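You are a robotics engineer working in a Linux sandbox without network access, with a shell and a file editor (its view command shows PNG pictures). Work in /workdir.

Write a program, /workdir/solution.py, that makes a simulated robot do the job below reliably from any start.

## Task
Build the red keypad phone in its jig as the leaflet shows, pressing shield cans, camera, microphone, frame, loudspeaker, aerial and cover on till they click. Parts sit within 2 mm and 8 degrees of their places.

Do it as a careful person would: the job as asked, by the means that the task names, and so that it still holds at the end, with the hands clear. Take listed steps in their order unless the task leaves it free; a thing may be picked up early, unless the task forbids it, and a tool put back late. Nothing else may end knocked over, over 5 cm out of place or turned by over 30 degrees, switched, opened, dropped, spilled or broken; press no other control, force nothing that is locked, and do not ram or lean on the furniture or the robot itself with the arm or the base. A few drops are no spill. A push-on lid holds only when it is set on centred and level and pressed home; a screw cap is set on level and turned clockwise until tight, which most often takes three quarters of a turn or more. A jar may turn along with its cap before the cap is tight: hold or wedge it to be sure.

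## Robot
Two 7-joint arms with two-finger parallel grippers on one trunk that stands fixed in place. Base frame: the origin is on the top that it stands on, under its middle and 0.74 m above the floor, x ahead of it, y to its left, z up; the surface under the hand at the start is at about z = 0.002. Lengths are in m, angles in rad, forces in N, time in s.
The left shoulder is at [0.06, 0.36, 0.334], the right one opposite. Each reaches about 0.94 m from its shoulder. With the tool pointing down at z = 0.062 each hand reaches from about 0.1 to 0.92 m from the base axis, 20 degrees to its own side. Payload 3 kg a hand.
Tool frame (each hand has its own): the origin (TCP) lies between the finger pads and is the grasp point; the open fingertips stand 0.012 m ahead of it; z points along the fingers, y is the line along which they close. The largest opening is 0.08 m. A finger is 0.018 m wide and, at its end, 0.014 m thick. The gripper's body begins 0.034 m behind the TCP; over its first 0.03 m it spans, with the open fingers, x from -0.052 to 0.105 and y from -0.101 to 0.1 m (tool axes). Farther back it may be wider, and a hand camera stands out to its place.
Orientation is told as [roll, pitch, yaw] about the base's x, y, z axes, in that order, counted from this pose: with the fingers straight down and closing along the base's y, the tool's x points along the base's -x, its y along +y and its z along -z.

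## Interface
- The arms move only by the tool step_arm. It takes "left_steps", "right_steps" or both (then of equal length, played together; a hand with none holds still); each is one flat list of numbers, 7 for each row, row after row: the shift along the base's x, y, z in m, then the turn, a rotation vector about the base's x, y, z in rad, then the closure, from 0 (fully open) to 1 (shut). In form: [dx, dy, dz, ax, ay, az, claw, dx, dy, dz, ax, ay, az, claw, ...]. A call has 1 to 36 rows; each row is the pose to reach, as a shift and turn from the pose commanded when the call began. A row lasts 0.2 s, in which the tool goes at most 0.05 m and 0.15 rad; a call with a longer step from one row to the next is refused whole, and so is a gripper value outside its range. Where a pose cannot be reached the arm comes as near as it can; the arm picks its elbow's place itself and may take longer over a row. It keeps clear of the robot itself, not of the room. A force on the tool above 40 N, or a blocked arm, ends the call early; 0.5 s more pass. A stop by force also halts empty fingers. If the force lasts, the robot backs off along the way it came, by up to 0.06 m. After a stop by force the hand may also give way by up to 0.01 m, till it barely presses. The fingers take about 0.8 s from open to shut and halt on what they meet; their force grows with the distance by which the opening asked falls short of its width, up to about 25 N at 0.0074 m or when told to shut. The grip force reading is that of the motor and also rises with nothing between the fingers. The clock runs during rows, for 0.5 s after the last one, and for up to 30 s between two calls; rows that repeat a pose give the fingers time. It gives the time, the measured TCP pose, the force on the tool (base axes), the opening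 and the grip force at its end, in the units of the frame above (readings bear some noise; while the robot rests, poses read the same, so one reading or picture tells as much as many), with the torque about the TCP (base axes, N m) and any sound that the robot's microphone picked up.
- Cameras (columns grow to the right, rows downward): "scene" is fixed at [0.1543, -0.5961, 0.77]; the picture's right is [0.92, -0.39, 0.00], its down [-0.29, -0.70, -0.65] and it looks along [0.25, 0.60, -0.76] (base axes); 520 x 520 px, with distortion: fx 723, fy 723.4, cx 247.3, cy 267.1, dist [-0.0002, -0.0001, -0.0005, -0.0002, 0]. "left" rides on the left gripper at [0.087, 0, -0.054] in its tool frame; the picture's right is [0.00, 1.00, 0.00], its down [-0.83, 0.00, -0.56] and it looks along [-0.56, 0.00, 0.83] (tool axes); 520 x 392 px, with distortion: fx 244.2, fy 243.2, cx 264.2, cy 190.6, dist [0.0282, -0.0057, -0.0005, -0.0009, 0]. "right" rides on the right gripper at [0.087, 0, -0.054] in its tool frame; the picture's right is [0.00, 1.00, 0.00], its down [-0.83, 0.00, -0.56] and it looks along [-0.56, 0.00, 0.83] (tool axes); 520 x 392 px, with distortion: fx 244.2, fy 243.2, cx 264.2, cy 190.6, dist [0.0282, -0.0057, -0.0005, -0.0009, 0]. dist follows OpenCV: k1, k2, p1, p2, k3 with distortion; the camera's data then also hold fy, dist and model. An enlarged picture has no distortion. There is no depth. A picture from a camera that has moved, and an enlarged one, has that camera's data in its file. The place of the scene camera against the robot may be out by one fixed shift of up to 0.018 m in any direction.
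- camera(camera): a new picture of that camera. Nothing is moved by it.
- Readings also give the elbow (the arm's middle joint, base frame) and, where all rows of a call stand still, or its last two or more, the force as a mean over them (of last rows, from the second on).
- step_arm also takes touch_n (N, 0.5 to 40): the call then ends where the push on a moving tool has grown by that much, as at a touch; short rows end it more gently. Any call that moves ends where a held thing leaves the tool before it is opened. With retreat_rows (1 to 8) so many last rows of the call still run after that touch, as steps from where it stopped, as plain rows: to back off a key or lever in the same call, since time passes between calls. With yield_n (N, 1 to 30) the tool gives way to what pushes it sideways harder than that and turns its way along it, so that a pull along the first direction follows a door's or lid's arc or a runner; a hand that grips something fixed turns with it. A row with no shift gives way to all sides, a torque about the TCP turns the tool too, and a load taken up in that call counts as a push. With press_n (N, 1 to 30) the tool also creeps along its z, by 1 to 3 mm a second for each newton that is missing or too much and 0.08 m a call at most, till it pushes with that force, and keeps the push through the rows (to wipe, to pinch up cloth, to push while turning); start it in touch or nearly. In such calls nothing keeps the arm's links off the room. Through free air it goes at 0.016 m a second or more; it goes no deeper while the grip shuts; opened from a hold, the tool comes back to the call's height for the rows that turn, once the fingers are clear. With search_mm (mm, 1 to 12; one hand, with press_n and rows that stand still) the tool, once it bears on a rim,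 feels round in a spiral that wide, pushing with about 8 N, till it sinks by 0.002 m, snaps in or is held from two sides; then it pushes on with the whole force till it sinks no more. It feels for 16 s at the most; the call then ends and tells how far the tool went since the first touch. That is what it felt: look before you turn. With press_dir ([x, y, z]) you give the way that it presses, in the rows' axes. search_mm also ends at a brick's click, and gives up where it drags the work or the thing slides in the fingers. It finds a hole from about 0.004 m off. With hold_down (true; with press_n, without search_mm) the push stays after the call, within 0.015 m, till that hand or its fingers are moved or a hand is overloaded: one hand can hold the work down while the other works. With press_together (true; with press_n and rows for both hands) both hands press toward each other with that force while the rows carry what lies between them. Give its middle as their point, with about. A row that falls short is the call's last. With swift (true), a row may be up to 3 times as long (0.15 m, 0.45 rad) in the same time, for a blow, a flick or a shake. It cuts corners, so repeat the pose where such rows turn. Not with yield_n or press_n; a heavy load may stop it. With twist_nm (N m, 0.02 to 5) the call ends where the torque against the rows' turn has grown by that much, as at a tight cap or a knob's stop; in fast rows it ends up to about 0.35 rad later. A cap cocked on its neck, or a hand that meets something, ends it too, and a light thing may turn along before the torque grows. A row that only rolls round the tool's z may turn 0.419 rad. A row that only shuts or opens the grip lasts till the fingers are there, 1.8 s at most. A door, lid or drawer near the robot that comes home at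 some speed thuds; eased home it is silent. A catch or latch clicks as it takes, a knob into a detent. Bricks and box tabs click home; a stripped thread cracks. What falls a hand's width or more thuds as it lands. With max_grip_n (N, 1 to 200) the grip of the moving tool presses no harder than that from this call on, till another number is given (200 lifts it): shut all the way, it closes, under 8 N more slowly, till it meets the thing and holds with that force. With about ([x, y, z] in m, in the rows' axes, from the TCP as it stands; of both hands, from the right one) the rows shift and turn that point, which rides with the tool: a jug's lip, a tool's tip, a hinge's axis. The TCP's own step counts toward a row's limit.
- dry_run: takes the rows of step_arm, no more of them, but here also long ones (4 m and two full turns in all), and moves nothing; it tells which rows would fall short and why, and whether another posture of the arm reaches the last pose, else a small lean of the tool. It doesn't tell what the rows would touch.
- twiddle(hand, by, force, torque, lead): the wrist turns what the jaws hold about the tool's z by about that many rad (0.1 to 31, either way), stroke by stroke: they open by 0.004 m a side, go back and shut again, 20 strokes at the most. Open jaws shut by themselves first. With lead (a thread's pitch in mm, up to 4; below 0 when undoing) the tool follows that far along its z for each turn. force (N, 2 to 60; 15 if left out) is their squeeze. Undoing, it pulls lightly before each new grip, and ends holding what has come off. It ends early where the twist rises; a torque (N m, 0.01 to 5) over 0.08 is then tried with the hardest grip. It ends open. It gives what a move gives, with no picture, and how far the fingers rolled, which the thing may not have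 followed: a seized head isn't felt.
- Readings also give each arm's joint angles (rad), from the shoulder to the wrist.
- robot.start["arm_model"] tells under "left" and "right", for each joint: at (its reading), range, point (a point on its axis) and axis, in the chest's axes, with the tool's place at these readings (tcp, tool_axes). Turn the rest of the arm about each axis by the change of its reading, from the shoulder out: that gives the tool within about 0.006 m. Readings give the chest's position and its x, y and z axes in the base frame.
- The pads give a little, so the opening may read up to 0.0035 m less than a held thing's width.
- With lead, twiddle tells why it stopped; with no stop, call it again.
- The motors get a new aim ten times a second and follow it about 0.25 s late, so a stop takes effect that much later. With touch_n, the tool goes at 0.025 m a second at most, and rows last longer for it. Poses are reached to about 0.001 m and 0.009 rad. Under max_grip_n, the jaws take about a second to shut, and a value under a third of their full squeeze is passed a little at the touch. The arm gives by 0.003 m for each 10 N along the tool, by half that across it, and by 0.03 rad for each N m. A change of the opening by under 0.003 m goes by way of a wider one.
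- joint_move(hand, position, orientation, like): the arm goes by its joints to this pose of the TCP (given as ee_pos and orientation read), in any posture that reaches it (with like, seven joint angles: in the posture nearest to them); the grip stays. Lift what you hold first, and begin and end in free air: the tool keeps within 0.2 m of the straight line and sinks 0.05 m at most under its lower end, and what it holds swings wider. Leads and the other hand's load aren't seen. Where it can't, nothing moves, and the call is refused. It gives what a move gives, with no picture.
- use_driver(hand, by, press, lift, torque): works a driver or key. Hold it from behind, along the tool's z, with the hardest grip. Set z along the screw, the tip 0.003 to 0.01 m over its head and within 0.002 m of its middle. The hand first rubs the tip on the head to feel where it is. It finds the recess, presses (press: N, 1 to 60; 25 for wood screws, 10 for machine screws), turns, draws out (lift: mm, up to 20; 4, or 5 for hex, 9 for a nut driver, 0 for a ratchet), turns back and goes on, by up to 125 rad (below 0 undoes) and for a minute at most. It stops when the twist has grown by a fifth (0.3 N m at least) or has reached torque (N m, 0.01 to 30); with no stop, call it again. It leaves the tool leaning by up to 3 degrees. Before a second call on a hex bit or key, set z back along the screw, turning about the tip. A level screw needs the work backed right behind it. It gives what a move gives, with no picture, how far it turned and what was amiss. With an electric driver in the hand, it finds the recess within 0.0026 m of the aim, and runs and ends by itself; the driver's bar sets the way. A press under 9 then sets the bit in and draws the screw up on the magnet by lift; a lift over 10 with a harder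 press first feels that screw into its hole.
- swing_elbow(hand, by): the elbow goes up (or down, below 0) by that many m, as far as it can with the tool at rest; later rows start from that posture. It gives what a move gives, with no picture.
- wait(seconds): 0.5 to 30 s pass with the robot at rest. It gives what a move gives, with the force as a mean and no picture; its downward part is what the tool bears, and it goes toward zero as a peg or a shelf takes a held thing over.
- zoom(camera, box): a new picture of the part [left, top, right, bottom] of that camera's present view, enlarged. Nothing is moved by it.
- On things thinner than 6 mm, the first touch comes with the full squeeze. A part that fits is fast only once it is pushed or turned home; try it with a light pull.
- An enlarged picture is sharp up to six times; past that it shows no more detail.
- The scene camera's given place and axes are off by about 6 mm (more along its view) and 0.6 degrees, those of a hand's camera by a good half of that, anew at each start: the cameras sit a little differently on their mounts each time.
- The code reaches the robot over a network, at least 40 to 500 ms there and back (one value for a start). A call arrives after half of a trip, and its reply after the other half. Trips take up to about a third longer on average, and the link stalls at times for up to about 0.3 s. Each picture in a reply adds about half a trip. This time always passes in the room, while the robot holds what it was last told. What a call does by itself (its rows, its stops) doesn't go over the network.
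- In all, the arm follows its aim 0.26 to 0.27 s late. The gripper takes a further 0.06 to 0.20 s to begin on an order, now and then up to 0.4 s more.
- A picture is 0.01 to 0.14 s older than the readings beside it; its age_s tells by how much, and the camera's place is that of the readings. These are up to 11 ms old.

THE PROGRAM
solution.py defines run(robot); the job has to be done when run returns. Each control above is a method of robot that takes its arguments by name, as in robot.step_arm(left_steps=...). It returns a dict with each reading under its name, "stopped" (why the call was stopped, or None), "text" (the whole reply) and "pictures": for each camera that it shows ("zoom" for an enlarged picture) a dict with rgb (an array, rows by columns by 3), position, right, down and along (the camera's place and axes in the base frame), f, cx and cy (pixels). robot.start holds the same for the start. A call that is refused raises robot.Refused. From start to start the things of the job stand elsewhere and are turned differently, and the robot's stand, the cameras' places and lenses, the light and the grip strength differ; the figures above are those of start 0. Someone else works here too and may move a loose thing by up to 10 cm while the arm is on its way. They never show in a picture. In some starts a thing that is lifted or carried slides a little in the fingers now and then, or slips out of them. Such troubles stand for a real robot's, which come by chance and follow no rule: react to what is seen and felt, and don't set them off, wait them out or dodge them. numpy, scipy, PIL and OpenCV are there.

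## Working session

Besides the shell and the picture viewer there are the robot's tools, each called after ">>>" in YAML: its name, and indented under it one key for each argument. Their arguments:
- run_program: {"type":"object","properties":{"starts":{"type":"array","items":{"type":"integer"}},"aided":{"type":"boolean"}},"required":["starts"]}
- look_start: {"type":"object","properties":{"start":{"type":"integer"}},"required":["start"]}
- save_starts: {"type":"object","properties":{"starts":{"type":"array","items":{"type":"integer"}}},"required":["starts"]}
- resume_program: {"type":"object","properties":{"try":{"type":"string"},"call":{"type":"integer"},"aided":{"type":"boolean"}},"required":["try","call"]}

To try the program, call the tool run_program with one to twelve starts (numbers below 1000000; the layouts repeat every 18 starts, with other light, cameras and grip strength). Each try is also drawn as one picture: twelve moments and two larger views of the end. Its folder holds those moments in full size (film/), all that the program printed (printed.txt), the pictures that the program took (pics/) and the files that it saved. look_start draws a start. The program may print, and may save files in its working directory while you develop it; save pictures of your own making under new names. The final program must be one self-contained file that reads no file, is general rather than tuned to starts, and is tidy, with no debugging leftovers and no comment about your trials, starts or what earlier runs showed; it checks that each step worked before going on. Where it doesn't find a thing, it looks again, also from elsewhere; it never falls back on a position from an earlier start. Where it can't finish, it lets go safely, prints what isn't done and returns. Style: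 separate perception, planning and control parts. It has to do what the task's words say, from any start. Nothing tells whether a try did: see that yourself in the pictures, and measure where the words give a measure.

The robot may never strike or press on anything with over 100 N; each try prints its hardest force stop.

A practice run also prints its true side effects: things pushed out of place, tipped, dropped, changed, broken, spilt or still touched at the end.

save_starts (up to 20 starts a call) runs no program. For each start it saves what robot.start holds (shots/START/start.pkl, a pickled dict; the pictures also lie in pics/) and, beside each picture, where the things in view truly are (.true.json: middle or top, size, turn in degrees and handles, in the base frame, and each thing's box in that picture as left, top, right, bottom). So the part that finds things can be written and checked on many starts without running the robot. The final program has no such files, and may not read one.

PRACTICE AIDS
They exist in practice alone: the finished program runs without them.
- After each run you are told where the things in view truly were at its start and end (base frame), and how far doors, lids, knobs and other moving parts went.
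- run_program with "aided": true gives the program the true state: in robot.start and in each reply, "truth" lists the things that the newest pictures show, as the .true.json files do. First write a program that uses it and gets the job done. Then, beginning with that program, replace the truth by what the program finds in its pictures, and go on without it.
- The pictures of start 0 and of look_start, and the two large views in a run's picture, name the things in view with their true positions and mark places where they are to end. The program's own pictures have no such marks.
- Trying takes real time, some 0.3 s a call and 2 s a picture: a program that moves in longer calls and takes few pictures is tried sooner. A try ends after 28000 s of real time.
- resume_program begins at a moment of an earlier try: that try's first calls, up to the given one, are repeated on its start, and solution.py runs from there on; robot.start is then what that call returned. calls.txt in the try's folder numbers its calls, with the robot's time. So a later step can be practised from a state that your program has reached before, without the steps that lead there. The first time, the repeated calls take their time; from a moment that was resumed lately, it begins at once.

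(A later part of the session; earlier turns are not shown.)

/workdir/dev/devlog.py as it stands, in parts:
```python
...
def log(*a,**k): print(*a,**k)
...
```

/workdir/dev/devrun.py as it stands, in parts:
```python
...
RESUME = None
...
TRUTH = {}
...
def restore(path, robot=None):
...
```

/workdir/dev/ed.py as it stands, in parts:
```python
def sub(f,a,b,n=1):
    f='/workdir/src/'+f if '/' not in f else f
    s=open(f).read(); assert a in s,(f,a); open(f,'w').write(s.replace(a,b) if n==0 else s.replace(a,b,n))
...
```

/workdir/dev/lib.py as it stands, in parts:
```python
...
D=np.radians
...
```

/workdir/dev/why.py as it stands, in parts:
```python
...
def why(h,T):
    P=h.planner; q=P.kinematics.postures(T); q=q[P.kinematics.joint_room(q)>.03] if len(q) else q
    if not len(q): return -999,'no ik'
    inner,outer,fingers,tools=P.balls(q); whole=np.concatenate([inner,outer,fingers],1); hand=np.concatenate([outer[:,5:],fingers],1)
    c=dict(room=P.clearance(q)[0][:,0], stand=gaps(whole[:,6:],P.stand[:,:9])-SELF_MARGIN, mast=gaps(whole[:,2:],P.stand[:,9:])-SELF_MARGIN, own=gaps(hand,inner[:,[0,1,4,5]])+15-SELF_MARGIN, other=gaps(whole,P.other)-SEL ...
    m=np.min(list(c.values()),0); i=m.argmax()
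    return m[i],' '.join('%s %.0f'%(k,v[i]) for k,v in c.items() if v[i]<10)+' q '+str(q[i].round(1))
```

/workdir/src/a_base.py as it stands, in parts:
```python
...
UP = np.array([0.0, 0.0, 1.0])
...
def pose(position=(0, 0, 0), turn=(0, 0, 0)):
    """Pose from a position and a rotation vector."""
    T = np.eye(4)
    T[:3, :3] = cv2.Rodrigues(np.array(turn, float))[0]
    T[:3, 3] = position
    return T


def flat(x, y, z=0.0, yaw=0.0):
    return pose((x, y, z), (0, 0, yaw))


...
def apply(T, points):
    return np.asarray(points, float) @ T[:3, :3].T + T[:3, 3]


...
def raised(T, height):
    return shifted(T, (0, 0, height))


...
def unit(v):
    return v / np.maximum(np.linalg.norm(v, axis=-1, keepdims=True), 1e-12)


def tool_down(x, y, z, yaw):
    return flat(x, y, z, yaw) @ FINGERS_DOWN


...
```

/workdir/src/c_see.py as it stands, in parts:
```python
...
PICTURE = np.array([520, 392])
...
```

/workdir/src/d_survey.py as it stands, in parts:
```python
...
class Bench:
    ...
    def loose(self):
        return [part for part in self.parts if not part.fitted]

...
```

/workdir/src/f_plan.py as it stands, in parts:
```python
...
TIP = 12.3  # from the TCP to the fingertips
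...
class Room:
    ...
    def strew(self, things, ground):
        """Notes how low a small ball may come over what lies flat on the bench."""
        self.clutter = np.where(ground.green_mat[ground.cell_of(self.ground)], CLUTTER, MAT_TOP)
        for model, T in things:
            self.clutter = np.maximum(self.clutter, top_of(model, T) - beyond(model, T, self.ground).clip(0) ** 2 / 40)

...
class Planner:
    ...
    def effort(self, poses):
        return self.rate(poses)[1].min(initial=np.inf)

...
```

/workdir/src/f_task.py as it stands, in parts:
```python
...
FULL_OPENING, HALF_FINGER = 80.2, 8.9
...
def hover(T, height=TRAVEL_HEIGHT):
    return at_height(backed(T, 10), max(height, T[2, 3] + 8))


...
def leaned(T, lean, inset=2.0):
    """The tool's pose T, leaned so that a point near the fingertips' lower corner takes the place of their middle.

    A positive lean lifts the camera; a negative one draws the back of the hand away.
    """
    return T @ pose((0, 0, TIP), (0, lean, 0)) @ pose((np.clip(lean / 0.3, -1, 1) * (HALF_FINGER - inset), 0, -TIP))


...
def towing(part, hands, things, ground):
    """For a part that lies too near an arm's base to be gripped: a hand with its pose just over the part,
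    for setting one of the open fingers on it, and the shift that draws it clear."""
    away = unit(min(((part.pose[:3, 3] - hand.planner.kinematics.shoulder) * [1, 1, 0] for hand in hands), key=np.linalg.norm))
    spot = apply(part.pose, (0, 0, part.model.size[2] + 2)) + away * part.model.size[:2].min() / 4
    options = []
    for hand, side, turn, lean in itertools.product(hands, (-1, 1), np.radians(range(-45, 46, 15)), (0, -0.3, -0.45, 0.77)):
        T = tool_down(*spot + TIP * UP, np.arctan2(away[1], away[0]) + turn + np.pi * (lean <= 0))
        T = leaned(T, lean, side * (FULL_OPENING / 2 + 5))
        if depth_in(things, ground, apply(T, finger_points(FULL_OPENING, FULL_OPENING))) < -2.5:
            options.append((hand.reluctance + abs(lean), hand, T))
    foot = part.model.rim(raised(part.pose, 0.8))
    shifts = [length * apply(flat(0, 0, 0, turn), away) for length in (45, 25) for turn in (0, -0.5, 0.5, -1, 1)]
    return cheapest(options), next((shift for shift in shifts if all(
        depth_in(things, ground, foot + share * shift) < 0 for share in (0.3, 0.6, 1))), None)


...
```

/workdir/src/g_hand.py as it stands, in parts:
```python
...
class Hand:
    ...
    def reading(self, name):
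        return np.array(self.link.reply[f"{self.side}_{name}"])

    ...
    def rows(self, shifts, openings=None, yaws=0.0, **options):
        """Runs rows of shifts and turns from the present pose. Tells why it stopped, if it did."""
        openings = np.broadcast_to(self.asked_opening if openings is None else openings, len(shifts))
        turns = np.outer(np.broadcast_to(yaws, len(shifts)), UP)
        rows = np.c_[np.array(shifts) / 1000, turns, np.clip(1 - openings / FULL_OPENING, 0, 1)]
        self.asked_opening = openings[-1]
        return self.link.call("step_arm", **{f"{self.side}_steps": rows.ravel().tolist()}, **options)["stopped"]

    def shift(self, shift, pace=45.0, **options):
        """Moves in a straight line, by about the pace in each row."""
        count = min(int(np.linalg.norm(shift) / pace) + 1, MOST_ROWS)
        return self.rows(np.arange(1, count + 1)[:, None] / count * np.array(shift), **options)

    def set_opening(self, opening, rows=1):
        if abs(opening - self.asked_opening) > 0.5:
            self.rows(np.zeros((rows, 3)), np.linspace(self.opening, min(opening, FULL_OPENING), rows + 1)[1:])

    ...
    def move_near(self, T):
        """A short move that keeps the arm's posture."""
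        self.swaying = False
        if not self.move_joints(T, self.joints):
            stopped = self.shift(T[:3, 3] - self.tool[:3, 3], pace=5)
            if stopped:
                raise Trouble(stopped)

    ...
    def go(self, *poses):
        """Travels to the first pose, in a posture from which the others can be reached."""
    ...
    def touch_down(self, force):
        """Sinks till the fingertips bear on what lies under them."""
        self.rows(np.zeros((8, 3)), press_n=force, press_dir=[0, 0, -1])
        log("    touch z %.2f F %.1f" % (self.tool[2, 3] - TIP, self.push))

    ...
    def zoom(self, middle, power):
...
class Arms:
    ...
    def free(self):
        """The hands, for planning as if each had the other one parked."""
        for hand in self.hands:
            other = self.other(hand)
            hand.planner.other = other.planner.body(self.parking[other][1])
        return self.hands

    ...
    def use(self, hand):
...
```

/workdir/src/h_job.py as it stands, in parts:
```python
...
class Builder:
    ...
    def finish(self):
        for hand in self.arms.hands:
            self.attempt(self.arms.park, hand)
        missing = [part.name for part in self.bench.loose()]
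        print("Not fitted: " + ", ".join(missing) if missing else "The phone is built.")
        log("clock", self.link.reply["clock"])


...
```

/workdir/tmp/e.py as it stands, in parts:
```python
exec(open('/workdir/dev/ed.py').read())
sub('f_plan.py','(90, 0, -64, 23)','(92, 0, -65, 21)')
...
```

```bash
cd /workdir; grep -n -A200 "== large shield" runs/045_start7/printed.txt | cut -c1-220 | head -120
```

```text
115:== large shield can clock 549.0
116- -- try large shield can true [142 276   1] yaw 36.0 tilt 0 call 440 real 467
117-  plan large shield can 142.78 276.30 2.00 yaw -143.9 tilt 0.0 aside None
118-   steep 0.51 ['0.51'] 0.30 0.79 -0.00 yaw -179.7 tilt 0.0
119-   found 142.00 276.02 -0.14 yaw -143.5 tilt 0.2 sup 0.83 like 1.00
120-  plan large shield can 142.06 275.84 -0.00 yaw -143.4 tilt 0.0 aside None
121-  tow ('left', '137.84 227.62 17.26 yaw -15.6 tilt 44.1') [ 31.48 -32.16   0.  ]
122-    touch z 5.30 F 1.1
123-    drag z 2.70 F 4.6
124- -- try large shield can true [144 275   1] yaw 36.0 tilt 0 call 459 real 501
125-  plan large shield can 173.54 243.69 -0.00 yaw -143.4 tilt 0.0 direct ('left', 0, 'cost 12.9 open 29 turn 180', '0.00 -5.00 12.80 yaw 90.0 tilt 0.0')
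126-   steep 0.00 ['0.05'] 5.25 -22.44 0.00 yaw 179.5 tilt 0.0
127-  plan large shield can 144.73 275.69 2.00 yaw -143.7 tilt 0.0 aside ('left', 0, 'cost 18.6 open 30 turn 0', '0.00 7.07 11.89 yaw -90.0 tilt 26.0')
128-the left hand finds no way
129- -- try large shield can true [144 275   1] yaw 36.0 tilt 0 call 478 real 531
130-  plan large shield can 144.73 275.69 2.00 yaw -143.7 tilt 0.0 aside ('left', 0, 'cost 18.6 open 30 turn 0', '0.00 7.07 11.89 yaw -90.0 tilt 26.0')
131-the left hand finds no way
132- -- try large shield can true [144 275   1] yaw 36.0 tilt 0 call 478 real 544
133-  plan large shield can 144.73 275.69 2.00 yaw -143.7 tilt 0.0 aside ('left', 0, 'cost 18.6 open 30 turn 0', '0.00 7.07 11.89 yaw -90.0 tilt 26.0')
134-the left hand finds no way
135- -- try large shield can true [144 275   1] yaw 36.0 tilt 0 call 478 real 558
136-  plan large shield can 144.73 275.69 2.00 yaw -143.7 tilt 0.0 aside ('left', 0, 'cost 18.6 open 30 turn 0', '0.00 7.07 11.89 yaw -90.0 tilt 26.0')
137-the left hand finds no way
138- -- try large shield can true [144 275   1] yaw 36.0 tilt 0 call 478 real 574
139-  plan large shield can 144.73 275.69 2.00 yaw -143.7 tilt 0.0 aside ('left', 0, 'cost 18.6 open 30 turn 0', '0.00 7.07 11.89 yaw -90.0 tilt 26.0')
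140-   steep 0.46 ['0.53', '0.07', '0.04'] 0.87 1.68 -0.00 yaw -180.0 tilt 0.0
141-   found 144.03 274.54 -0.33 yaw -143.6 tilt 0.4 sup 0.74 like 1.00
142-  plan large shield can 144.42 274.47 -0.00 yaw -143.7 tilt 0.0 aside ('left', 0, 'cost 23.4 open 30 turn 0', '0.00 7.07 13.89 yaw -90.0 tilt 26.0')
143-refused
144-refused
145-refused
146-refused
147-refused
148-refused
149-refused
150-refused
151-refused
152-refused
153-refused
154-refused
155-refused
156-refused
157-refused
158-refused
159-the left hand finds no way
160- -- try large shield can true [144 275   1] yaw 36.0 tilt 0 call 501 real 631
161-  plan large shield can 144.42 274.47 -0.00 yaw -143.7 tilt 0.0 aside ('left', 0, 'cost 29.7 open 30 turn 0', '0.00 7.07 13.89 yaw -90.0 tilt 26.0')
162-refused
163-refused
164-refused
165-refused
166-refused
167-   steep 0.56 ['0.61', '0.10', '0.04'] -0.18 -0.32 0.00 yaw 179.9 tilt 0.0
168-   found 144.20 274.86 -0.32 yaw -143.9 tilt 0.3 sup 0.72 like 1.00
169-  plan large shield can 144.46 274.52 -0.00 yaw -143.6 tilt 0.0 aside ('left', 0, 'cost 29.7 open 30 turn 0', '0.00 7.07 13.89 yaw -90.0 tilt 26.0')
170-refused
171-refused
172-refused
173-refused
174-refused
175-refused
176-refused
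177-refused
178-the left hand finds no way
179- -- try large shield can true [144 275   1] yaw 36.0 tilt 0 call 521 real 693
180-  plan large shield can 144.46 274.52 -0.00 yaw -143.6 tilt 0.0 aside None
181-the left hand finds no way
182- -- try large shield can true [144 275   1] yaw 36.0 tilt 0 call 521 real 718
183-  plan large shield can 144.46 274.52 -0.00 yaw -143.6 tilt 0.0 aside None
184-   steep 0.64 ['0.74', '0.10', '0.09'] 0.44 -0.32 -0.00 yaw -179.9 tilt 0.0
185-   found 143.98 274.59 -0.05 yaw -143.3 tilt 0.5 sup 0.82 like 0.99
186-  plan large shield can 144.13 274.76 -0.00 yaw -143.5 tilt 0.0 aside None
187-  tow ('right', '140.19 226.51 17.26 yaw -15.3 tilt 44.1') [ 31.67 -31.97   0.  ]
188-    touch z 5.20 F 3.0
189-    drag z 2.80 F 2.1
190- -- try large shield can true [150 270   1] yaw 34.0 tilt 0 call 538 real 776
191-  plan large shield can 175.80 242.79 -0.00 yaw -143.5 tilt 0.0 direct ('left', 0, 'cost 13.9 open 29 turn 180', '0.00 -5.00 12.80 yaw 90.0 tilt 0.0')
192-   steep 0.00 ['0.09', '0.05'] 4.54 -35.66 -0.00 yaw 178.0 tilt 0.0
193-  plan large shield can 150.64 270.88 2.00 yaw -145.6 tilt 0.0 aside ('left', 0, 'cost 21.3 open 30 turn 0', '0.00 11.20 11.49 yaw 90.0 tilt 44.0')
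194-   steep 0.41 ['0.63', '0.09', '0.09'] 1.19 1.36 -0.00 yaw 179.9 tilt 0.0
195-   found 149.88 270.30 -0.65 yaw -145.6 tilt 0.1 sup 0.78 like 0.96
196-  plan large shield can 149.91 269.42 -0.00 yaw -145.7 tilt 0.0 aside ('left', 0, 'cost 24.2 open 30 turn 0', '0.00 11.20 13.49 yaw 90.0 tilt 44.0')
197-refused
198-refused
199-refused
200-refused
201-refused
202-refused
203-refused
204-refused
205-refused
206-refused
207-refused
208-refused
209-refused
210-refused
211-   before grip [-0.47 -0.8   0.  ] sup 0.94 F 0.0
212-the large shield can is not in the fingers
213- -- try large shield can true [150 270   1] yaw 34.0 tilt 0 call 594 real 877
214-  plan large shield can 149.91 269.42 -0.00 yaw -145.7 tilt 0.0 aside ('left', 0, 'cost 28.2 open 30 turn 0', '0.00 11.20 13.49 yaw 90.0 tilt 44.0')
215-   steep 0.43 ['0.64', '0.09', '0.07'] -0.66 -0.52 -0.00 yaw -179.8 tilt 0.0
216-   found 150.01 270.10 -0.42 yaw -145.6 tilt 0.5 sup 0.78 like 0.99
217-  plan large shield can 150.61 270.09 -0.00 yaw -145.5 tilt 0.0 aside ('left', 0, 'cost 28.2 open 30 turn 0', '0.00 11.20 13.49 yaw 90.0 tilt 44.0')
218-refused
219-refused
220-refused
221-refused
222-refused
223-refused
224-refused
225-refused
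226-refused
227-refused
228-refused
229-refused
230-refused
231-refused
232-   before grip [ 0.51 -0.29  0.  ] sup 0.94 F 0.0
233-the large shield can is not in the fingers
234- -- try large shield can true [150 270   1] yaw 34.0 tilt 0 call 627 real 919
```

```bash
cd /workdir && cat dev/build.sh dev/devrun.py dev/devlog.py dev/off.py dev/x1.py tmp/t4.py tmp/t5.py; cat src/e_kin.py | head -100
```

```text
#!/bin/bash
# dev/build.sh [extra.py] : src + dev helpers + extras -> solution.py.  R=runs/NNN_startK/state_CALL.pk dev/build.sh resumes from that checkpoint
cd /workdir; cat src/[a-z]_*.py dev/devlog.py dev/devrun.py "$@" > solution.py
if [ -n "$R" ]; then echo "RESUME = '/workdir/$R'" >> solution.py; fi
python -m py_compile solution.py; python -m pyflakes solution.py 2>/dev/null | grep -v redefinition | head

# ---- dev only: checkpoints and resuming ----
import copy, zlib
RESUME = None
_calls = [0]
_call = Link.call
def _counted(self, control, **a):
    r = _call(self, control, **a); _calls[0] += 1
    if r.get('heard'): log('      heard', r['heard'], 'at call', _calls[0], control)
    if r.get('stopped'): log('      stopped', r['stopped'], 'at call', _calls[0], control)
    for t in r.get('truth') or []: TRUTH[t['name']] = t
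    return r
TRUTH = {}
_TN = {'torch': 'torch module', 'SIM card': 'sim card', 'battery': 'phone battery', 'camera': 'phone camera', 'loudspeaker': 'round loudspeaker'}
def truth_of(part):
    t = TRUTH.get(_TN.get(part.name, part.name))
    return t and 'true %s yaw %s tilt %s' % (np.round(np.array(t['centre']) * 1000).astype(int), t['yaw'], t['tilt'])
Link.call = _counted
_install = Builder.install
def _save(b):
    things = [b.bench.jig, *b.bench.trays, *b.bench.parts]
    g = b.bench.ground
    st = dict(calls=_calls[0], start={k: v for k, v in b.start.items() if k != 'pictures'}, sounds=b.link.sounds,
              reply={k: v for k, v in b.link.reply.items() if k != 'pictures'},
              things={t.name: {k: v for k, v in vars(t).items() if k in ('pose', 'leads', 'fitted', 'failed_grasps', 'placed', 'clicked', 'presses', 'doubts', 'nudges', 'misses', 'guise_name')} for t in things},
              stands=[([t.name for t in things if t.model is m][0], T) for m, T in b.bench.stands],
              ground=(g.blue, g.green, g.blue_mat, g.green_mat), room=(b.room.far_wall, b.room.left_wall, b.room.heights.astype('f4')),
              hands=[dict(eye=vars(h.eye), other=h.planner.other, asked_opening=h.asked_opening, reluctance=h.reluctance, unfit=h in b.arms.unfit) for h in b.arms.hands])
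    open('state_%04d.pk' % _calls[0], 'wb').write(zlib.compress(pickle.dumps(st), 1))
def _saving(self, part):
    _save(self); log(' -- try', part.name, truth_of(part), 'call', _calls[0], 'real %.0f' % (time.time() - _t0))
    return _install(self, part)
Builder.install = _saving
_init = Builder.__init__
def _keeping(self, robot):
    _init(self, robot); self.start = robot.start
Builder.__init__ = _keeping
_t0 = time.time()
def restore(path, robot=None):
    st = pickle.loads(zlib.decompress(open(path, 'rb').read()))
    class R: start = dict(st['start'], pictures={'scene': {'position': [.1543, -.5961, .77]}})
    b = Builder(R); b.link.robot = robot; b.link.reply = st['reply']; b.link.sounds = set() if isinstance(st['sounds'], list) else st['sounds']; _calls[0] = st['calls']
    things = {t.name: t for t in [b.bench.jig, *b.bench.trays, *b.bench.parts]}
    for n, d in st['things'].items(): vars(things[n]).update(d)
    b.bench.stands = [(things[n].model, T) for n, T in st['stands']]
    g = b.bench.ground = Ground([]) if False else Ground.__new__(Ground)
    g.points = np.dstack([np.moveaxis(np.indices(g.SHAPE), 0, -1) * g.CELL + g.CORNER, np.full(g.SHAPE, MAT_TOP)])
    g.blue, g.green, g.blue_mat, g.green_mat = st['ground']; b.room.furnish(*st['room'])
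    for h, d in zip(b.arms.hands, st['hands']):
        vars(h.eye).update(d['eye']); h.planner.other = d['other']; h.asked_opening = d['asked_opening']; h.reluctance = d['reluctance']
        if d['unfit']: b.arms.unfit.append(h)
    b.arms.choose_parking(b.bench.jig.pose[:2, 3]); b.arms.working = min(b.arms.hands, key=lambda h: h.reluctance)
    for p in b.bench.parts: p.clicked = p.clicked or p.fitted
    return b
_run = run
def run(robot):
    if not RESUME: return _run(robot)
    b = restore(RESUME, robot); b.build(); b.finish()


import pickle, time
np.set_printoptions(suppress=True,linewidth=170,precision=2)
D=np.radians
def desc(T): return '%.2f %.2f %.2f yaw %.1f tilt %.1f'%(*T[:3,3],np.degrees(yaw_of(T)),np.degrees(tilt_of(T)))
def log(*a,**k): print(*a,**k)
_kept=[0]
def keep(name,views,**data):
    if not views: return
    _kept[0]+=1
    vs=[dict(jpg=cv2.imencode('.jpg',np.uint8(np.clip(np.exp(v.image)-19.5,0,255)),[1,97])[1],f=v.focal,cx=v.centre[0],cy=v.centre[1],tool=v.tool,opening=v.opening,mount=v.eye.mount,gain=v.eye.focal_gain) for v in views]
    pickle.dump(dict(views=vs,**data),open('%03d_%s.pkl'%(_kept[0],name.replace(' ','_')),'wb'))
# offline: restore a checkpoint
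exec(open('/workdir/dev/lib.py').read())
exec(open('/workdir/dev/devrun.py').read())
def state(k,which=-1):
    fs=sorted(glob.glob(f'/workdir/runs/03[46]_start{k}/state_*.pk'))+sorted(glob.glob(f'/workdir/runs/039_start{k}/state_*.pk'))
    return restore(fs[which]) if fs else None

def run(robot):
    b = restore(RESUME, robot); bench = b.bench; out = []
    b.room.strew(bench.things(), bench.ground)
    L, Rh = b.arms.hands
    first = True
    for hand, centre, ang in ((L, (60, 360), -45), (Rh, (60, 360), -45), (Rh, (60, 360), -80), (Rh, (0, 0), 20), (L, (0, 0), 30), (L, (60, 360), 0)):
        b.arms.use(hand); u = np.array([np.cos(D(ang)), np.sin(D(ang)), 0])
        for rel, lean in ((180, 0), (180, -15), (180, -28), (0, 45), (90, 0), (135, 0)):
            # rel 180: camera points away from the centre
            T = flat(*(np.array([*centre, 0]) + 230 * u)[:2], 60, D(ang + rel)) @ pose(turn=(0, D(lean), 0)) @ FINGERS_DOWN
            try:
                hand.set_opening(30); hand.go(T)
            except Trouble as t: log(hand.side, centre, ang, rel, lean, t); continue
            rows = np.array([[*(-u * (20 + 4.5 * k) / 1000 + [0, 0, -min(.045, .02 * (k + 1))]), 0, 0, 0, .62] for k in range(36)])
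            r = robot.dry_run(**{hand.side + '_steps': rows.ravel().tolist()})
            if first: log(r['text']); first = False
            log(hand.side, centre, ang, rel, lean, '|', str(r.get(hand.side + ' hand would fall short'))[:230])
            out.append(dict(side=hand.side, T=hand.tool, q=hand.joints, other=b.arms.other(hand).joints, rows=rows, text=r['text']))
    pickle.dump(out, open('dry.pk', 'wb'))
    b.finish()
exec(open('/workdir/dev/off.py').read()); exec(open('/workdir/dev/why.py').read())
b=restore(sys.argv[1])
for p in b.bench.loose():
    t=time.time(); g=b.plan(p,p.mouth); goal=None
    if not g: g,goal=b.plan_aside(p)
    print(p.name,desc(p.pose),'|',g and (g.hand.side,g.grip.axis,'cost %.1f'%g.cost,desc(g.hold@g.skew@FINGERS_DOWN)),goal is not None and desc(goal),'%.0fs'%(time.time()-t))
    if g:
        b.arms.free(); print('      ',why(g.hand,g.tool_at(p.pose))[1])
    if not g:
        c,sh=towing(p,b.arms.free(),b.bench.things(but=[p]),b.bench.ground); print('      tow',c and (c[0].side,desc(c[1]@FINGERS_DOWN),why(*c)[1]),sh)
    if p.press:
        c=fingertip_on(b.arms.free(),raised(p.place,1.5)@pose(p.press.spot),p.press.axis); print('      press',c and (c[0].side,desc(c[1]@FINGERS_DOWN),why(*c)[1]))
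    p.fitted=True; p.pose=p.place
exec(open('/workdir/dev/off.py').read()); exec(open('/workdir/dev/why.py').read())
b=restore(sys.argv[1])
for p in b.bench.loose():
    if SHORT[p.name] in sys.argv[2:3]:
        if len(sys.argv)>3: p.pose=kept(glob.glob(sys.argv[3])[0])['result']
        things=b.bench.things(but=[p]); b.room.strew(things,b.bench.ground); out=[]
        for g in [*fitting_grasps(p),*leaning_grasps(p)]:
            sh=make_room(p,g,p.pose,things,b.bench.ground)
            if sh<.1: continue
            for h in b.arms.free():
                T=g.tool_at(p.pose); m,w=why(h,T); m2,w2=why(h,hover(T))
                out.append((min(m,m2),h.side,'ax %d share %.2f cost %.1f'%(g.grip.axis,sh,g.cost),desc(T@FINGERS_DOWN),'lean %.0f'%np.degrees(np.arcsin(T[2,0])),w,'| hover',w2[:20], '%.1f'%h.planner.effort([hover(T),T])))
        print(p.name,desc(p.pose),len(out))
        for o in sorted(out,key=lambda o:-o[0])[:8]: print('  %.0f'%o[0],*o[1:])
    p.fitted=True; p.pose=p.place
# ======================================================================================
# Planning: arm kinematics
# ======================================================================================


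def turn_about(axis, angle):
    """Rotation matrices (n, 3, 3) about unit axes (n, 3) by angles (n)."""
    K = np.cross(np.eye(3), axis[..., None, :])
    s, c = np.sin(angle)[..., None, None], np.cos(angle)[..., None, None]
    return np.eye(3) + s * K + (1 - c) * (K @ K)


def angle_about(axis, a, b):
    """Angle about the axis that takes a to b; both stand square to it."""
    return np.arctan2(np.sum(axis * np.cross(a, b), -1), np.sum(a * b, -1))


class Kinematics:
    """Forward and closed-form inverse kinematics of one arm, from the robot's arm model."""

    def __init__(self, model, chest):
        self.at = np.array(model["at"])
        self.limits = np.array(model["range"])
        self.axes = unit(np.array(model["axis"]))
        self.points = apply(chest, 1000 * np.array(model["point"]))
        self.axes = self.axes @ chest[:3, :3].T
        self.tool = np.eye(4)
        self.tool[:3, :3] = Rotation.from_matrix(np.array(model["tool_axes"]).T).as_matrix()
        self.tool[:3, 3] = 1000 * np.array(model["tcp"])
        self.tool = chest @ self.tool
        shoulder, upper, elbow, wrist, _, flange = self.points[1:]
        self.shoulder = shoulder
        self.upper_arm, self.forearm = np.linalg.norm(elbow - shoulder), np.linalg.norm(wrist - elbow)
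        along = self.tool[:3, 2]
        self.wrist_back = (self.tool[:3, 3] - wrist) @ along
        aside = self.tool[:3, 3] - wrist - self.wrist_back * along
        self.wrist_aside = np.linalg.norm(aside)
        upper_axis = unit(upper - shoulder)
        fore_axis = self.axes[4] * np.sign(self.axes[4] @ (elbow - wrist))
        self.upper_offset = np.arccos(upper_axis @ unit(elbow - shoulder))
        self.fore_offset = np.arccos(fore_axis @ unit(elbow - wrist))
        plane = np.cross(fore_axis, shoulder - wrist)
        natural = [upper_axis, plane, fore_axis, np.cross(along, aside), along]
        self.signs = [np.sign(a @ b) for a, b in zip(self.axes[2:], natural)]

    def forward(self, q):
        """Joint points (n, 7, 3), joint axes (n, 7, 3) and tool poses (n, 4, 4) for angles (n, 7)."""
        q = np.atleast_2d(q)
        R, t = np.tile(np.eye(3), (len(q), 1, 1)), np.zeros((len(q), 3))
        points, axes = [], []
        for i in range(7):
            points.append(R @ self.points[i] + t)
            axes.append(R @ self.axes[i])
            R = turn_about(axes[i], q[:, i] - self.at[i]) @ R
            t = points[i] - R @ self.points[i]
        tools = np.tile(np.eye(4), (len(q), 1, 1))
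        tools[:, :3, :3], tools[:, :3, 3] = R @ self.tool[:3, :3], R @ self.tool[:3, 3] + t
        return np.stack(points, 1), np.stack(axes, 1), tools

    def postures(self, T, steps=120):
        """All joint angles (n, 7) within the limits that reach T, sampled round the tool's axis."""
        phi = np.tile(np.linspace(0, 2 * np.pi, steps, endpoint=False), 4)[:, None]
        branch = np.tile(np.repeat([1.0, -1.0], steps), 2)[:, None]
        flip = np.repeat([1.0, -1.0], 2 * steps)[:, None]
        along = np.broadcast_to(T[:3, 2], (len(phi), 3))
        aside = np.cos(phi) * T[:3, 0] + np.sin(phi) * T[:3, 1]
        wrist = T[:3, 3] - self.wrist_back * along - self.wrist_aside * aside
        span = np.linalg.norm(self.shoulder - wrist, axis=1, keepdims=True)
        back = (self.shoulder - wrist) / span
        a, b = self.upper_arm, self.forearm
        with np.errstate(invalid="ignore"):
            at_wrist = np.arccos((b * b + span**2 - a * a) / (2 * b * span)) + self.fore_offset
            at_shoulder = np.arccos((a * a + span**2 - b * b) / (2 * a * span)) + self.upper_offset
            u, v = np.sum(back * aside, 1, keepdims=True), np.sum(back * along, 1, keepdims=True)
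            lean = np.arctan2(v, u) + branch * np.arccos(np.cos(at_wrist) / np.hypot(u, v))
        fore = np.cos(lean) * aside + np.sin(lean) * along
        plane = unit(np.cross(fore, back))
        upper = -np.cos(at_shoulder) * back + np.sin(at_shoulder) * np.cross(back, plane)
        wanted = [s * w for s, w in zip(self.signs, [upper, plane, fore, np.cross(along, aside), along])]
        wanted = [flip * unit(np.cross(self.axes[0], upper))] + wanted + [T[:3, 0]]
        held = list(self.axes[1:]) + [self.tool[:3, 0]]
        R, q = np.tile(np.eye(3), (len(phi), 1, 1)), np.zeros((len(phi), 7))
        for i in range(7):
            axis = R @ self.axes[i]
            angle = angle_about(axis, R @ held[i], wanted[i])
            R = turn_about(axis, angle) @ R
            middle = self.limits[i].mean()
            q[:, i] = middle + wrap(self.at[i] + angle - middle)
        return q[self.joint_room(q) > 0]

    def joint_room(self, q):
        """How far the joint nearest to a limit stands from it."""
        return np.minimum(q - self.limits[:, 0], self.limits[:, 1] - q).min(-1)
```

```bash
cd /workdir && cat dev/ed.py dev/why.py | head -60; python - <<'E'
exec(open('dev/ed.py').read())
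sub('src/f_task.py',"T = leaned(T, lean, side * (FULL_OPENING / 2 + 5))","T = leaned(T, lean, inset=0) @ pose((0, side * (FULL_OPENING / 2 + 5), 0))")
E
cat > tmp/t9.py <<'E'
exec(open('/workdir/dev/off.py').read()); exec(open('/workdir/dev/why.py').read())
b=restore('runs/045_start7/state_0440.pk')
p=b.bench.loose()[0]; p.pose=flat(142.06,275.84,0,D(-143.4))
things=b.bench.things(but=[p]); b.room.strew(things,b.bench.ground)
away=unit(np.array([142.06-60,275.84-360,0])); hands=b.arms.free()
for off in (5,2,0,-3):
  spot=apply(p.pose,(0,0,4.4))+away*off; out=[]
  for hand,side,turn,lean in itertools.product(hands,(-1,1),np.radians(range(-45,46,7)),(0,-0.15,-0.3,-0.45,-.55,0.6,0.77,.86)):
    T=tool_down(*spot+TIP*UP,np.arctan2(away[1],away[0])+turn+np.pi*(lean<=0))
    T=leaned(T,lean,inset=0)@pose((0,side*45,0))
    e=hand.planner.effort([T])
    if e<np.inf: out.append((round(e,1),hand.side,side,round(np.degrees(turn)),lean,why(hand,T)[1]))
  print(off); [print('  ',*o) for o in sorted(out)[:6]]
E
python tmp/t9.py
```

```text
def sub(f,a,b,n=1):
    f='/workdir/src/'+f if '/' not in f else f
    s=open(f).read(); assert a in s,(f,a); open(f,'w').write(s.replace(a,b) if n==0 else s.replace(a,b,n))
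def cut(f,a,b,new):
    f='/workdir/src/'+f if '/' not in f else f
    s=open(f).read(); i=s.index(a); j=len(s) if b is None else s.index(b,i); open(f,'w').write(s[:i]+new+s[j:])
# why is a pose infeasible?
def why(h,T):
    P=h.planner; q=P.kinematics.postures(T); q=q[P.kinematics.joint_room(q)>.03] if len(q) else q
    if not len(q): return -999,'no ik'
    inner,outer,fingers,tools=P.balls(q); whole=np.concatenate([inner,outer,fingers],1); hand=np.concatenate([outer[:,5:],fingers],1)
    c=dict(room=P.clearance(q)[0][:,0], stand=gaps(whole[:,6:],P.stand[:,:9])-SELF_MARGIN, mast=gaps(whole[:,2:],P.stand[:,9:])-SELF_MARGIN, own=gaps(hand,inner[:,[0,1,4,5]])+15-SELF_MARGIN, other=gaps(whole,P.other)-SELF_MARGIN)
    m=np.min(list(c.values()),0); i=m.argmax()
    return m[i],' '.join('%s %.0f'%(k,v[i]) for k,v in c.items() if v[i]<10)+' q '+str(q[i].round(1))
5
   4.1 left -1 18 0.86 room 3 q [-0.6 -1.5  2.   2.8  1.4  2.  -0.7]
   4.1 left -1 25 0.86 room 3 q [-0.7 -1.4  2.   2.8  1.4  2.  -0.7]
   4.1 left 1 -31 0.86 room 3 mast 5 q [-0.3 -1.6  2.1  2.8  1.3  1.7 -1.3]
   4.1 left 1 -24 0.86 room 3 mast 7 q [-0.4 -1.5  2.1  2.8  1.3  1.6 -1.2]
   4.2 left -1 11 0.86 room 3 mast 9 q [-0.5 -1.5  2.   2.8  1.4  2.  -0.8]
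   4.2 left -1 32 0.86 room 3 q [ 1.9 -1.6 -2.1  2.8 -1.3  1.6  1.3]
2
   4.2 left -1 18 0.86 room 3 q [-0.5 -1.5  2.   2.8  1.4  2.  -0.7]
   4.2 left -1 25 0.86 room 3 q [-0.7 -1.4  2.   2.8  1.4  1.9 -0.7]
   4.2 left -1 32 0.86 room 3 q [ 1.8 -1.6 -2.1  2.8 -1.3  1.6  1.3]
   4.2 left 1 -38 0.86 room 3 q [-0.1 -1.7  2.2  2.8  1.3  1.7 -1.3]
   4.2 left 1 -31 0.86 room 3 mast 7 q [-0.2 -1.6  2.1  2.8  1.3  1.7 -1.3]
   4.2 left 1 -24 0.86 room 3 mast 8 q [-0.4 -1.5  2.1  2.8  1.3  1.6 -1.2]
0
   4.4 left -1 18 0.86 room 3 q [-0.5 -1.5  2.   2.8  1.4  2.  -0.7]
   4.4 left -1 25 0.86 room 3 q [-0.6 -1.4  2.   2.8  1.4  1.9 -0.7]
   4.4 left 1 -24 0.86 room 3 mast 9 q [-0.4 -1.5  2.1  2.8  1.3  1.6 -1.2]
   4.4 left 1 -17 0.86 room 3 q [-0.4 -1.7  2.1  2.8  1.3  1.8 -1.2]
   4.5 left -1 32 0.86 room 3 q [ 1.8 -1.6 -2.2  2.8 -1.3  1.7  1.3]
   4.5 left -1 39 0.86 room 3 q [ 1.7 -1.7 -2.2  2.8 -1.3  1.7  1.3]
-3
   5.3 left -1 18 0.86 room 3 q [-0.5 -1.5  2.   2.8  1.4  2.  -0.7]
   5.3 left 1 -17 0.86 room 3 q [-0.3 -1.7  2.1  2.8  1.3  1.8 -1.2]
   5.4 left -1 25 0.86 room 3 q [-0.6 -1.4  2.   2.8  1.4  1.9 -0.7]
   5.4 left -1 32 0.86 room 3 mast 4 q [-0.8 -1.3  2.   2.8  1.4  1.9 -0.6]
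   5.4 left 1 -31 0.86 room 3 q [-0.2 -1.6  2.2  2.8  1.3  1.7 -1.3]
   5.4 left 1 -24 0.86 room 3 q [-0.4 -1.5  2.1  2.8  1.3  1.6 -1.2]
```

```bash
cd /workdir && cat > dev/x1.py <<'E'

def run(robot):
    b = restore(RESUME, robot); bench = b.bench
    p = bench.loose()[0]; p.pose = flat(142.06, 275.84, 0, D(-143.4))
    things = bench.things(but=[p]); b.room.strew(things, bench.ground)
    away = unit(np.array([142.06 - 60, 275.84 - 360, 0]))
    hand = b.arms.use(b.arms.hands[0])
    def where():
        hand.zoom(PICTURE / 2, 1)
        t = TRUTH['large shield can']; return np.array(t['centre']) * 1000, t['yaw'], t['tilt']
    def tool(spot, lean, roll=0):
        T = tool_down(*spot + TIP * UP, np.arctan2(away[1], away[0]) + D(20))
        return leaned(T, lean, inset=0) @ pose((0, -45, 0))
    c = np.array([142.06, 275.84, 0])
    T = tool(c + 4.4 * UP, .86)
    hand.set_opening(FULL_OPENING); hand.go(hover(T), T)
    for force, pace, sign in ((2, 1, 1), (2, 4, 1), (6, 1, 1), (6, 4, 1), (12, 2, 1), (1, 2, 1), (4, 8, 1), (20, 2, 1)):
        c0, y0, _ = where(); c = c0 * [1, 1, 0]
        if np.linalg.norm(c[:2] - [60, 360]) > 150: sign = -1
        T = tool(c + 4.4 * UP - 2 * sign * away, .86)
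        hand.move_near(raised(T, 6)); hand.move_near(T)
        hand.touch_down(force); t0 = hand.tool
        n = int(8 / pace)
        hand.rows(np.outer(np.r_[np.arange(1, n + 1) / n, 1, 1], 8 * sign * away), press_n=force, press_dir=[0, 0, -1])
        t1 = hand.tool; F = hand.reading('contact_force')
        hand.shift((0, 0, 8), pace=4)
        c1, y1, tl = where()
        log('force', force, 'pace', pace, 'finger', (t1 - t0)[:3, 3], 'can', c1 - c0, 'yaw', y1 - y0, 'tilt', tl, 'F', F, 'r %.1f' % np.linalg.norm(c1[:2] - [60, 360]), 'off', (t0 - T)[:3, 3])
    b.finish()
E
R=runs/045_start7/state_0440.pk dev/build.sh dev/x1.py; ls runs | tail -8
```

```text
043_start8
044_start7
045_start1
045_start10
045_start11
045_start4
045_start5
045_start7
```

>>> resume_program:
  try: "045_start7"
  call: 440
  aided: true

```text
start 7: the program ran to its end; ended at 618 s after 62 calls; force stops 0; side effects: none; picture: runs/046_start7/film.png
truly, at the start (base frame, m): front shell middle [0.423, 0.701, 0.006], turned 90.0 degrees; display middle [0.205, 0.594, 0.015], turned -120.0 degrees; earpiece middle [0.364, 0.31, 0.015], turned -100.0 degrees; circuit board middle [0.241, 0.668, 0.015], turned -114.0 degrees; vibration motor middle [0.303, 0.227, 0.015], turned -100.0 degrees; earphone jack middle [0.295, 0.184, 0.016], turned -100.0 degrees; torch module middle [0.272, 0.328, 0.016], turned -100.0 degrees; sim card middle [0.25, 0.204, 0.013], turned -100.0 degrees; phone battery middle [0.438, 0.218, 0.006], turned 12.0 degrees; large shield can middle [0.142, 0.276, 0.001], turned 36.0 degrees; small shield can middle [0.348, 0.217, 0.012], turned -100.0 degrees; phone camera middle [0.341, 0.176, 0.016], turned -100.0 degrees; microphone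 middle [0.319, 0.322, 0.014], turned -100.0 degrees; inner frame middle [0.382, 0.562, 0.005], turned 15.0 degrees; round loudspeaker middle [0.311, 0.276, 0.016], turned -100.0 degrees; aerial middle [0.261, 0.267, 0.015], turned -100.0 degrees
truly, at the end (base frame, m): front shell middle [0.431, 0.503, 0.012], turned -26.0 degrees; keypad middle [0.276, 0.42, 0.014], turned -90.0 degrees; earpiece middle [0.37, 0.42, 0.014], turned -90.0 degrees; circuit board middle [0.315, 0.419, 0.018], turned -90.0 degrees; vibration motor middle [0.303, 0.227, 0.015], turned -100.0 degrees; earphone jack middle [0.295, 0.184, 0.016], turned -100.0 degrees; torch module middle [0.272, 0.328, 0.016], turned -100.0 degrees; sim card middle [0.25, 0.204, 0.013], turned -100.0 degrees; phone battery middle [0.438, 0.218, 0.006], turned 12.0 degrees; large shield can middle [0.146, 0.273, 0.001], turned 34.0 degrees; small shield can middle [0.344, 0.406, 0.02], turned -90.0 degrees; phone camera middle [0.341, 0.176, 0.016], turned -100.0 degrees; microphone middle [0.319, 0.322, 0.014], turned -100.0 degrees; inner frame middle [0.382, 0.562, 0.005], turned 15.0 degrees; round loudspeaker middle [0.311, 0.276, 0.016], turned -100.0 degrees; aerial middle [0.261, 0.267, 0.015], turned -100.0 degrees
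    touch z 4.80 F 4.1
force 2 pace 1 finger [ 5.  -5.8  0.1] can [0. 0. 0.] yaw 0.0 tilt 0 F [ 0.1 -1.3  0.7] r 117.4 off [ 0.26  0.03 -2.07]
    touch z 4.70 F 3.9
force 2 pace 4 finger [ 5.7 -5.6  0.4] can [0. 0. 0.] yaw 0.0 tilt 0 F [0.1 0.5 1.8] r 117.4 off [-0.24 -0.17 -2.17]
    touch z 4.70 F 5.8
force 6 pace 1 finger [ 5.4 -5.4 -0.2] can [ 1. -1.  0.] yaw 0.0 tilt 0 F [-1.   0.5  4.6] r 118.8 off [ 0.26  0.13 -2.17]
    touch z 4.30 F 8.8
force 6 pace 4 finger [ 4.8 -5.9  0.5] can [1. 0. 0.] yaw -1.0 tilt 0 F [-0.7  1.5  5.5] r 119.5 off [ 0.36  0.33 -2.57]
    touch z 4.20 F 12.9
force 12 pace 2 finger [ 4.9 -4.5 -0.3] can [ 1. -1.  0.] yaw 0.0 tilt 0 F [-1.2  2.   9.8] r 120.9 off [-0.14 -0.37 -2.67]
    touch z 4.90 F 0.1
force 1 pace 2 finger [ 4.5 -5.5 -0.1] can [0. 0. 0.] yaw 0.0 tilt 0 F [-0.2  0.2  3.3] r 120.9 off [ 0.66 -0.07 -1.97]
    touch z 4.60 F 3.6
force 4 pace 8 finger [ 5.2 -5.8  0.1] can [0. 0. 0.] yaw 0.0 tilt 0 F [0.5 0.2 3.8] r 120.9 off [ 0.46  0.13 -2.27]
    touch z 3.50 F 18.0
force 20 pace 2 finger [ 4.1 -4.   0. ] can [ 1. -1.  0.] yaw -1.0 tilt 0 F [-3.4  4.6 19.7] r 122.3 off [-0.14  0.03 -3.37]
Not fitted: large shield can, microphone, camera, inner frame, aerial, vibration motor, loudspeaker, SIM card, torch, earphone jack, battery, back cover
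clock 618.1
```

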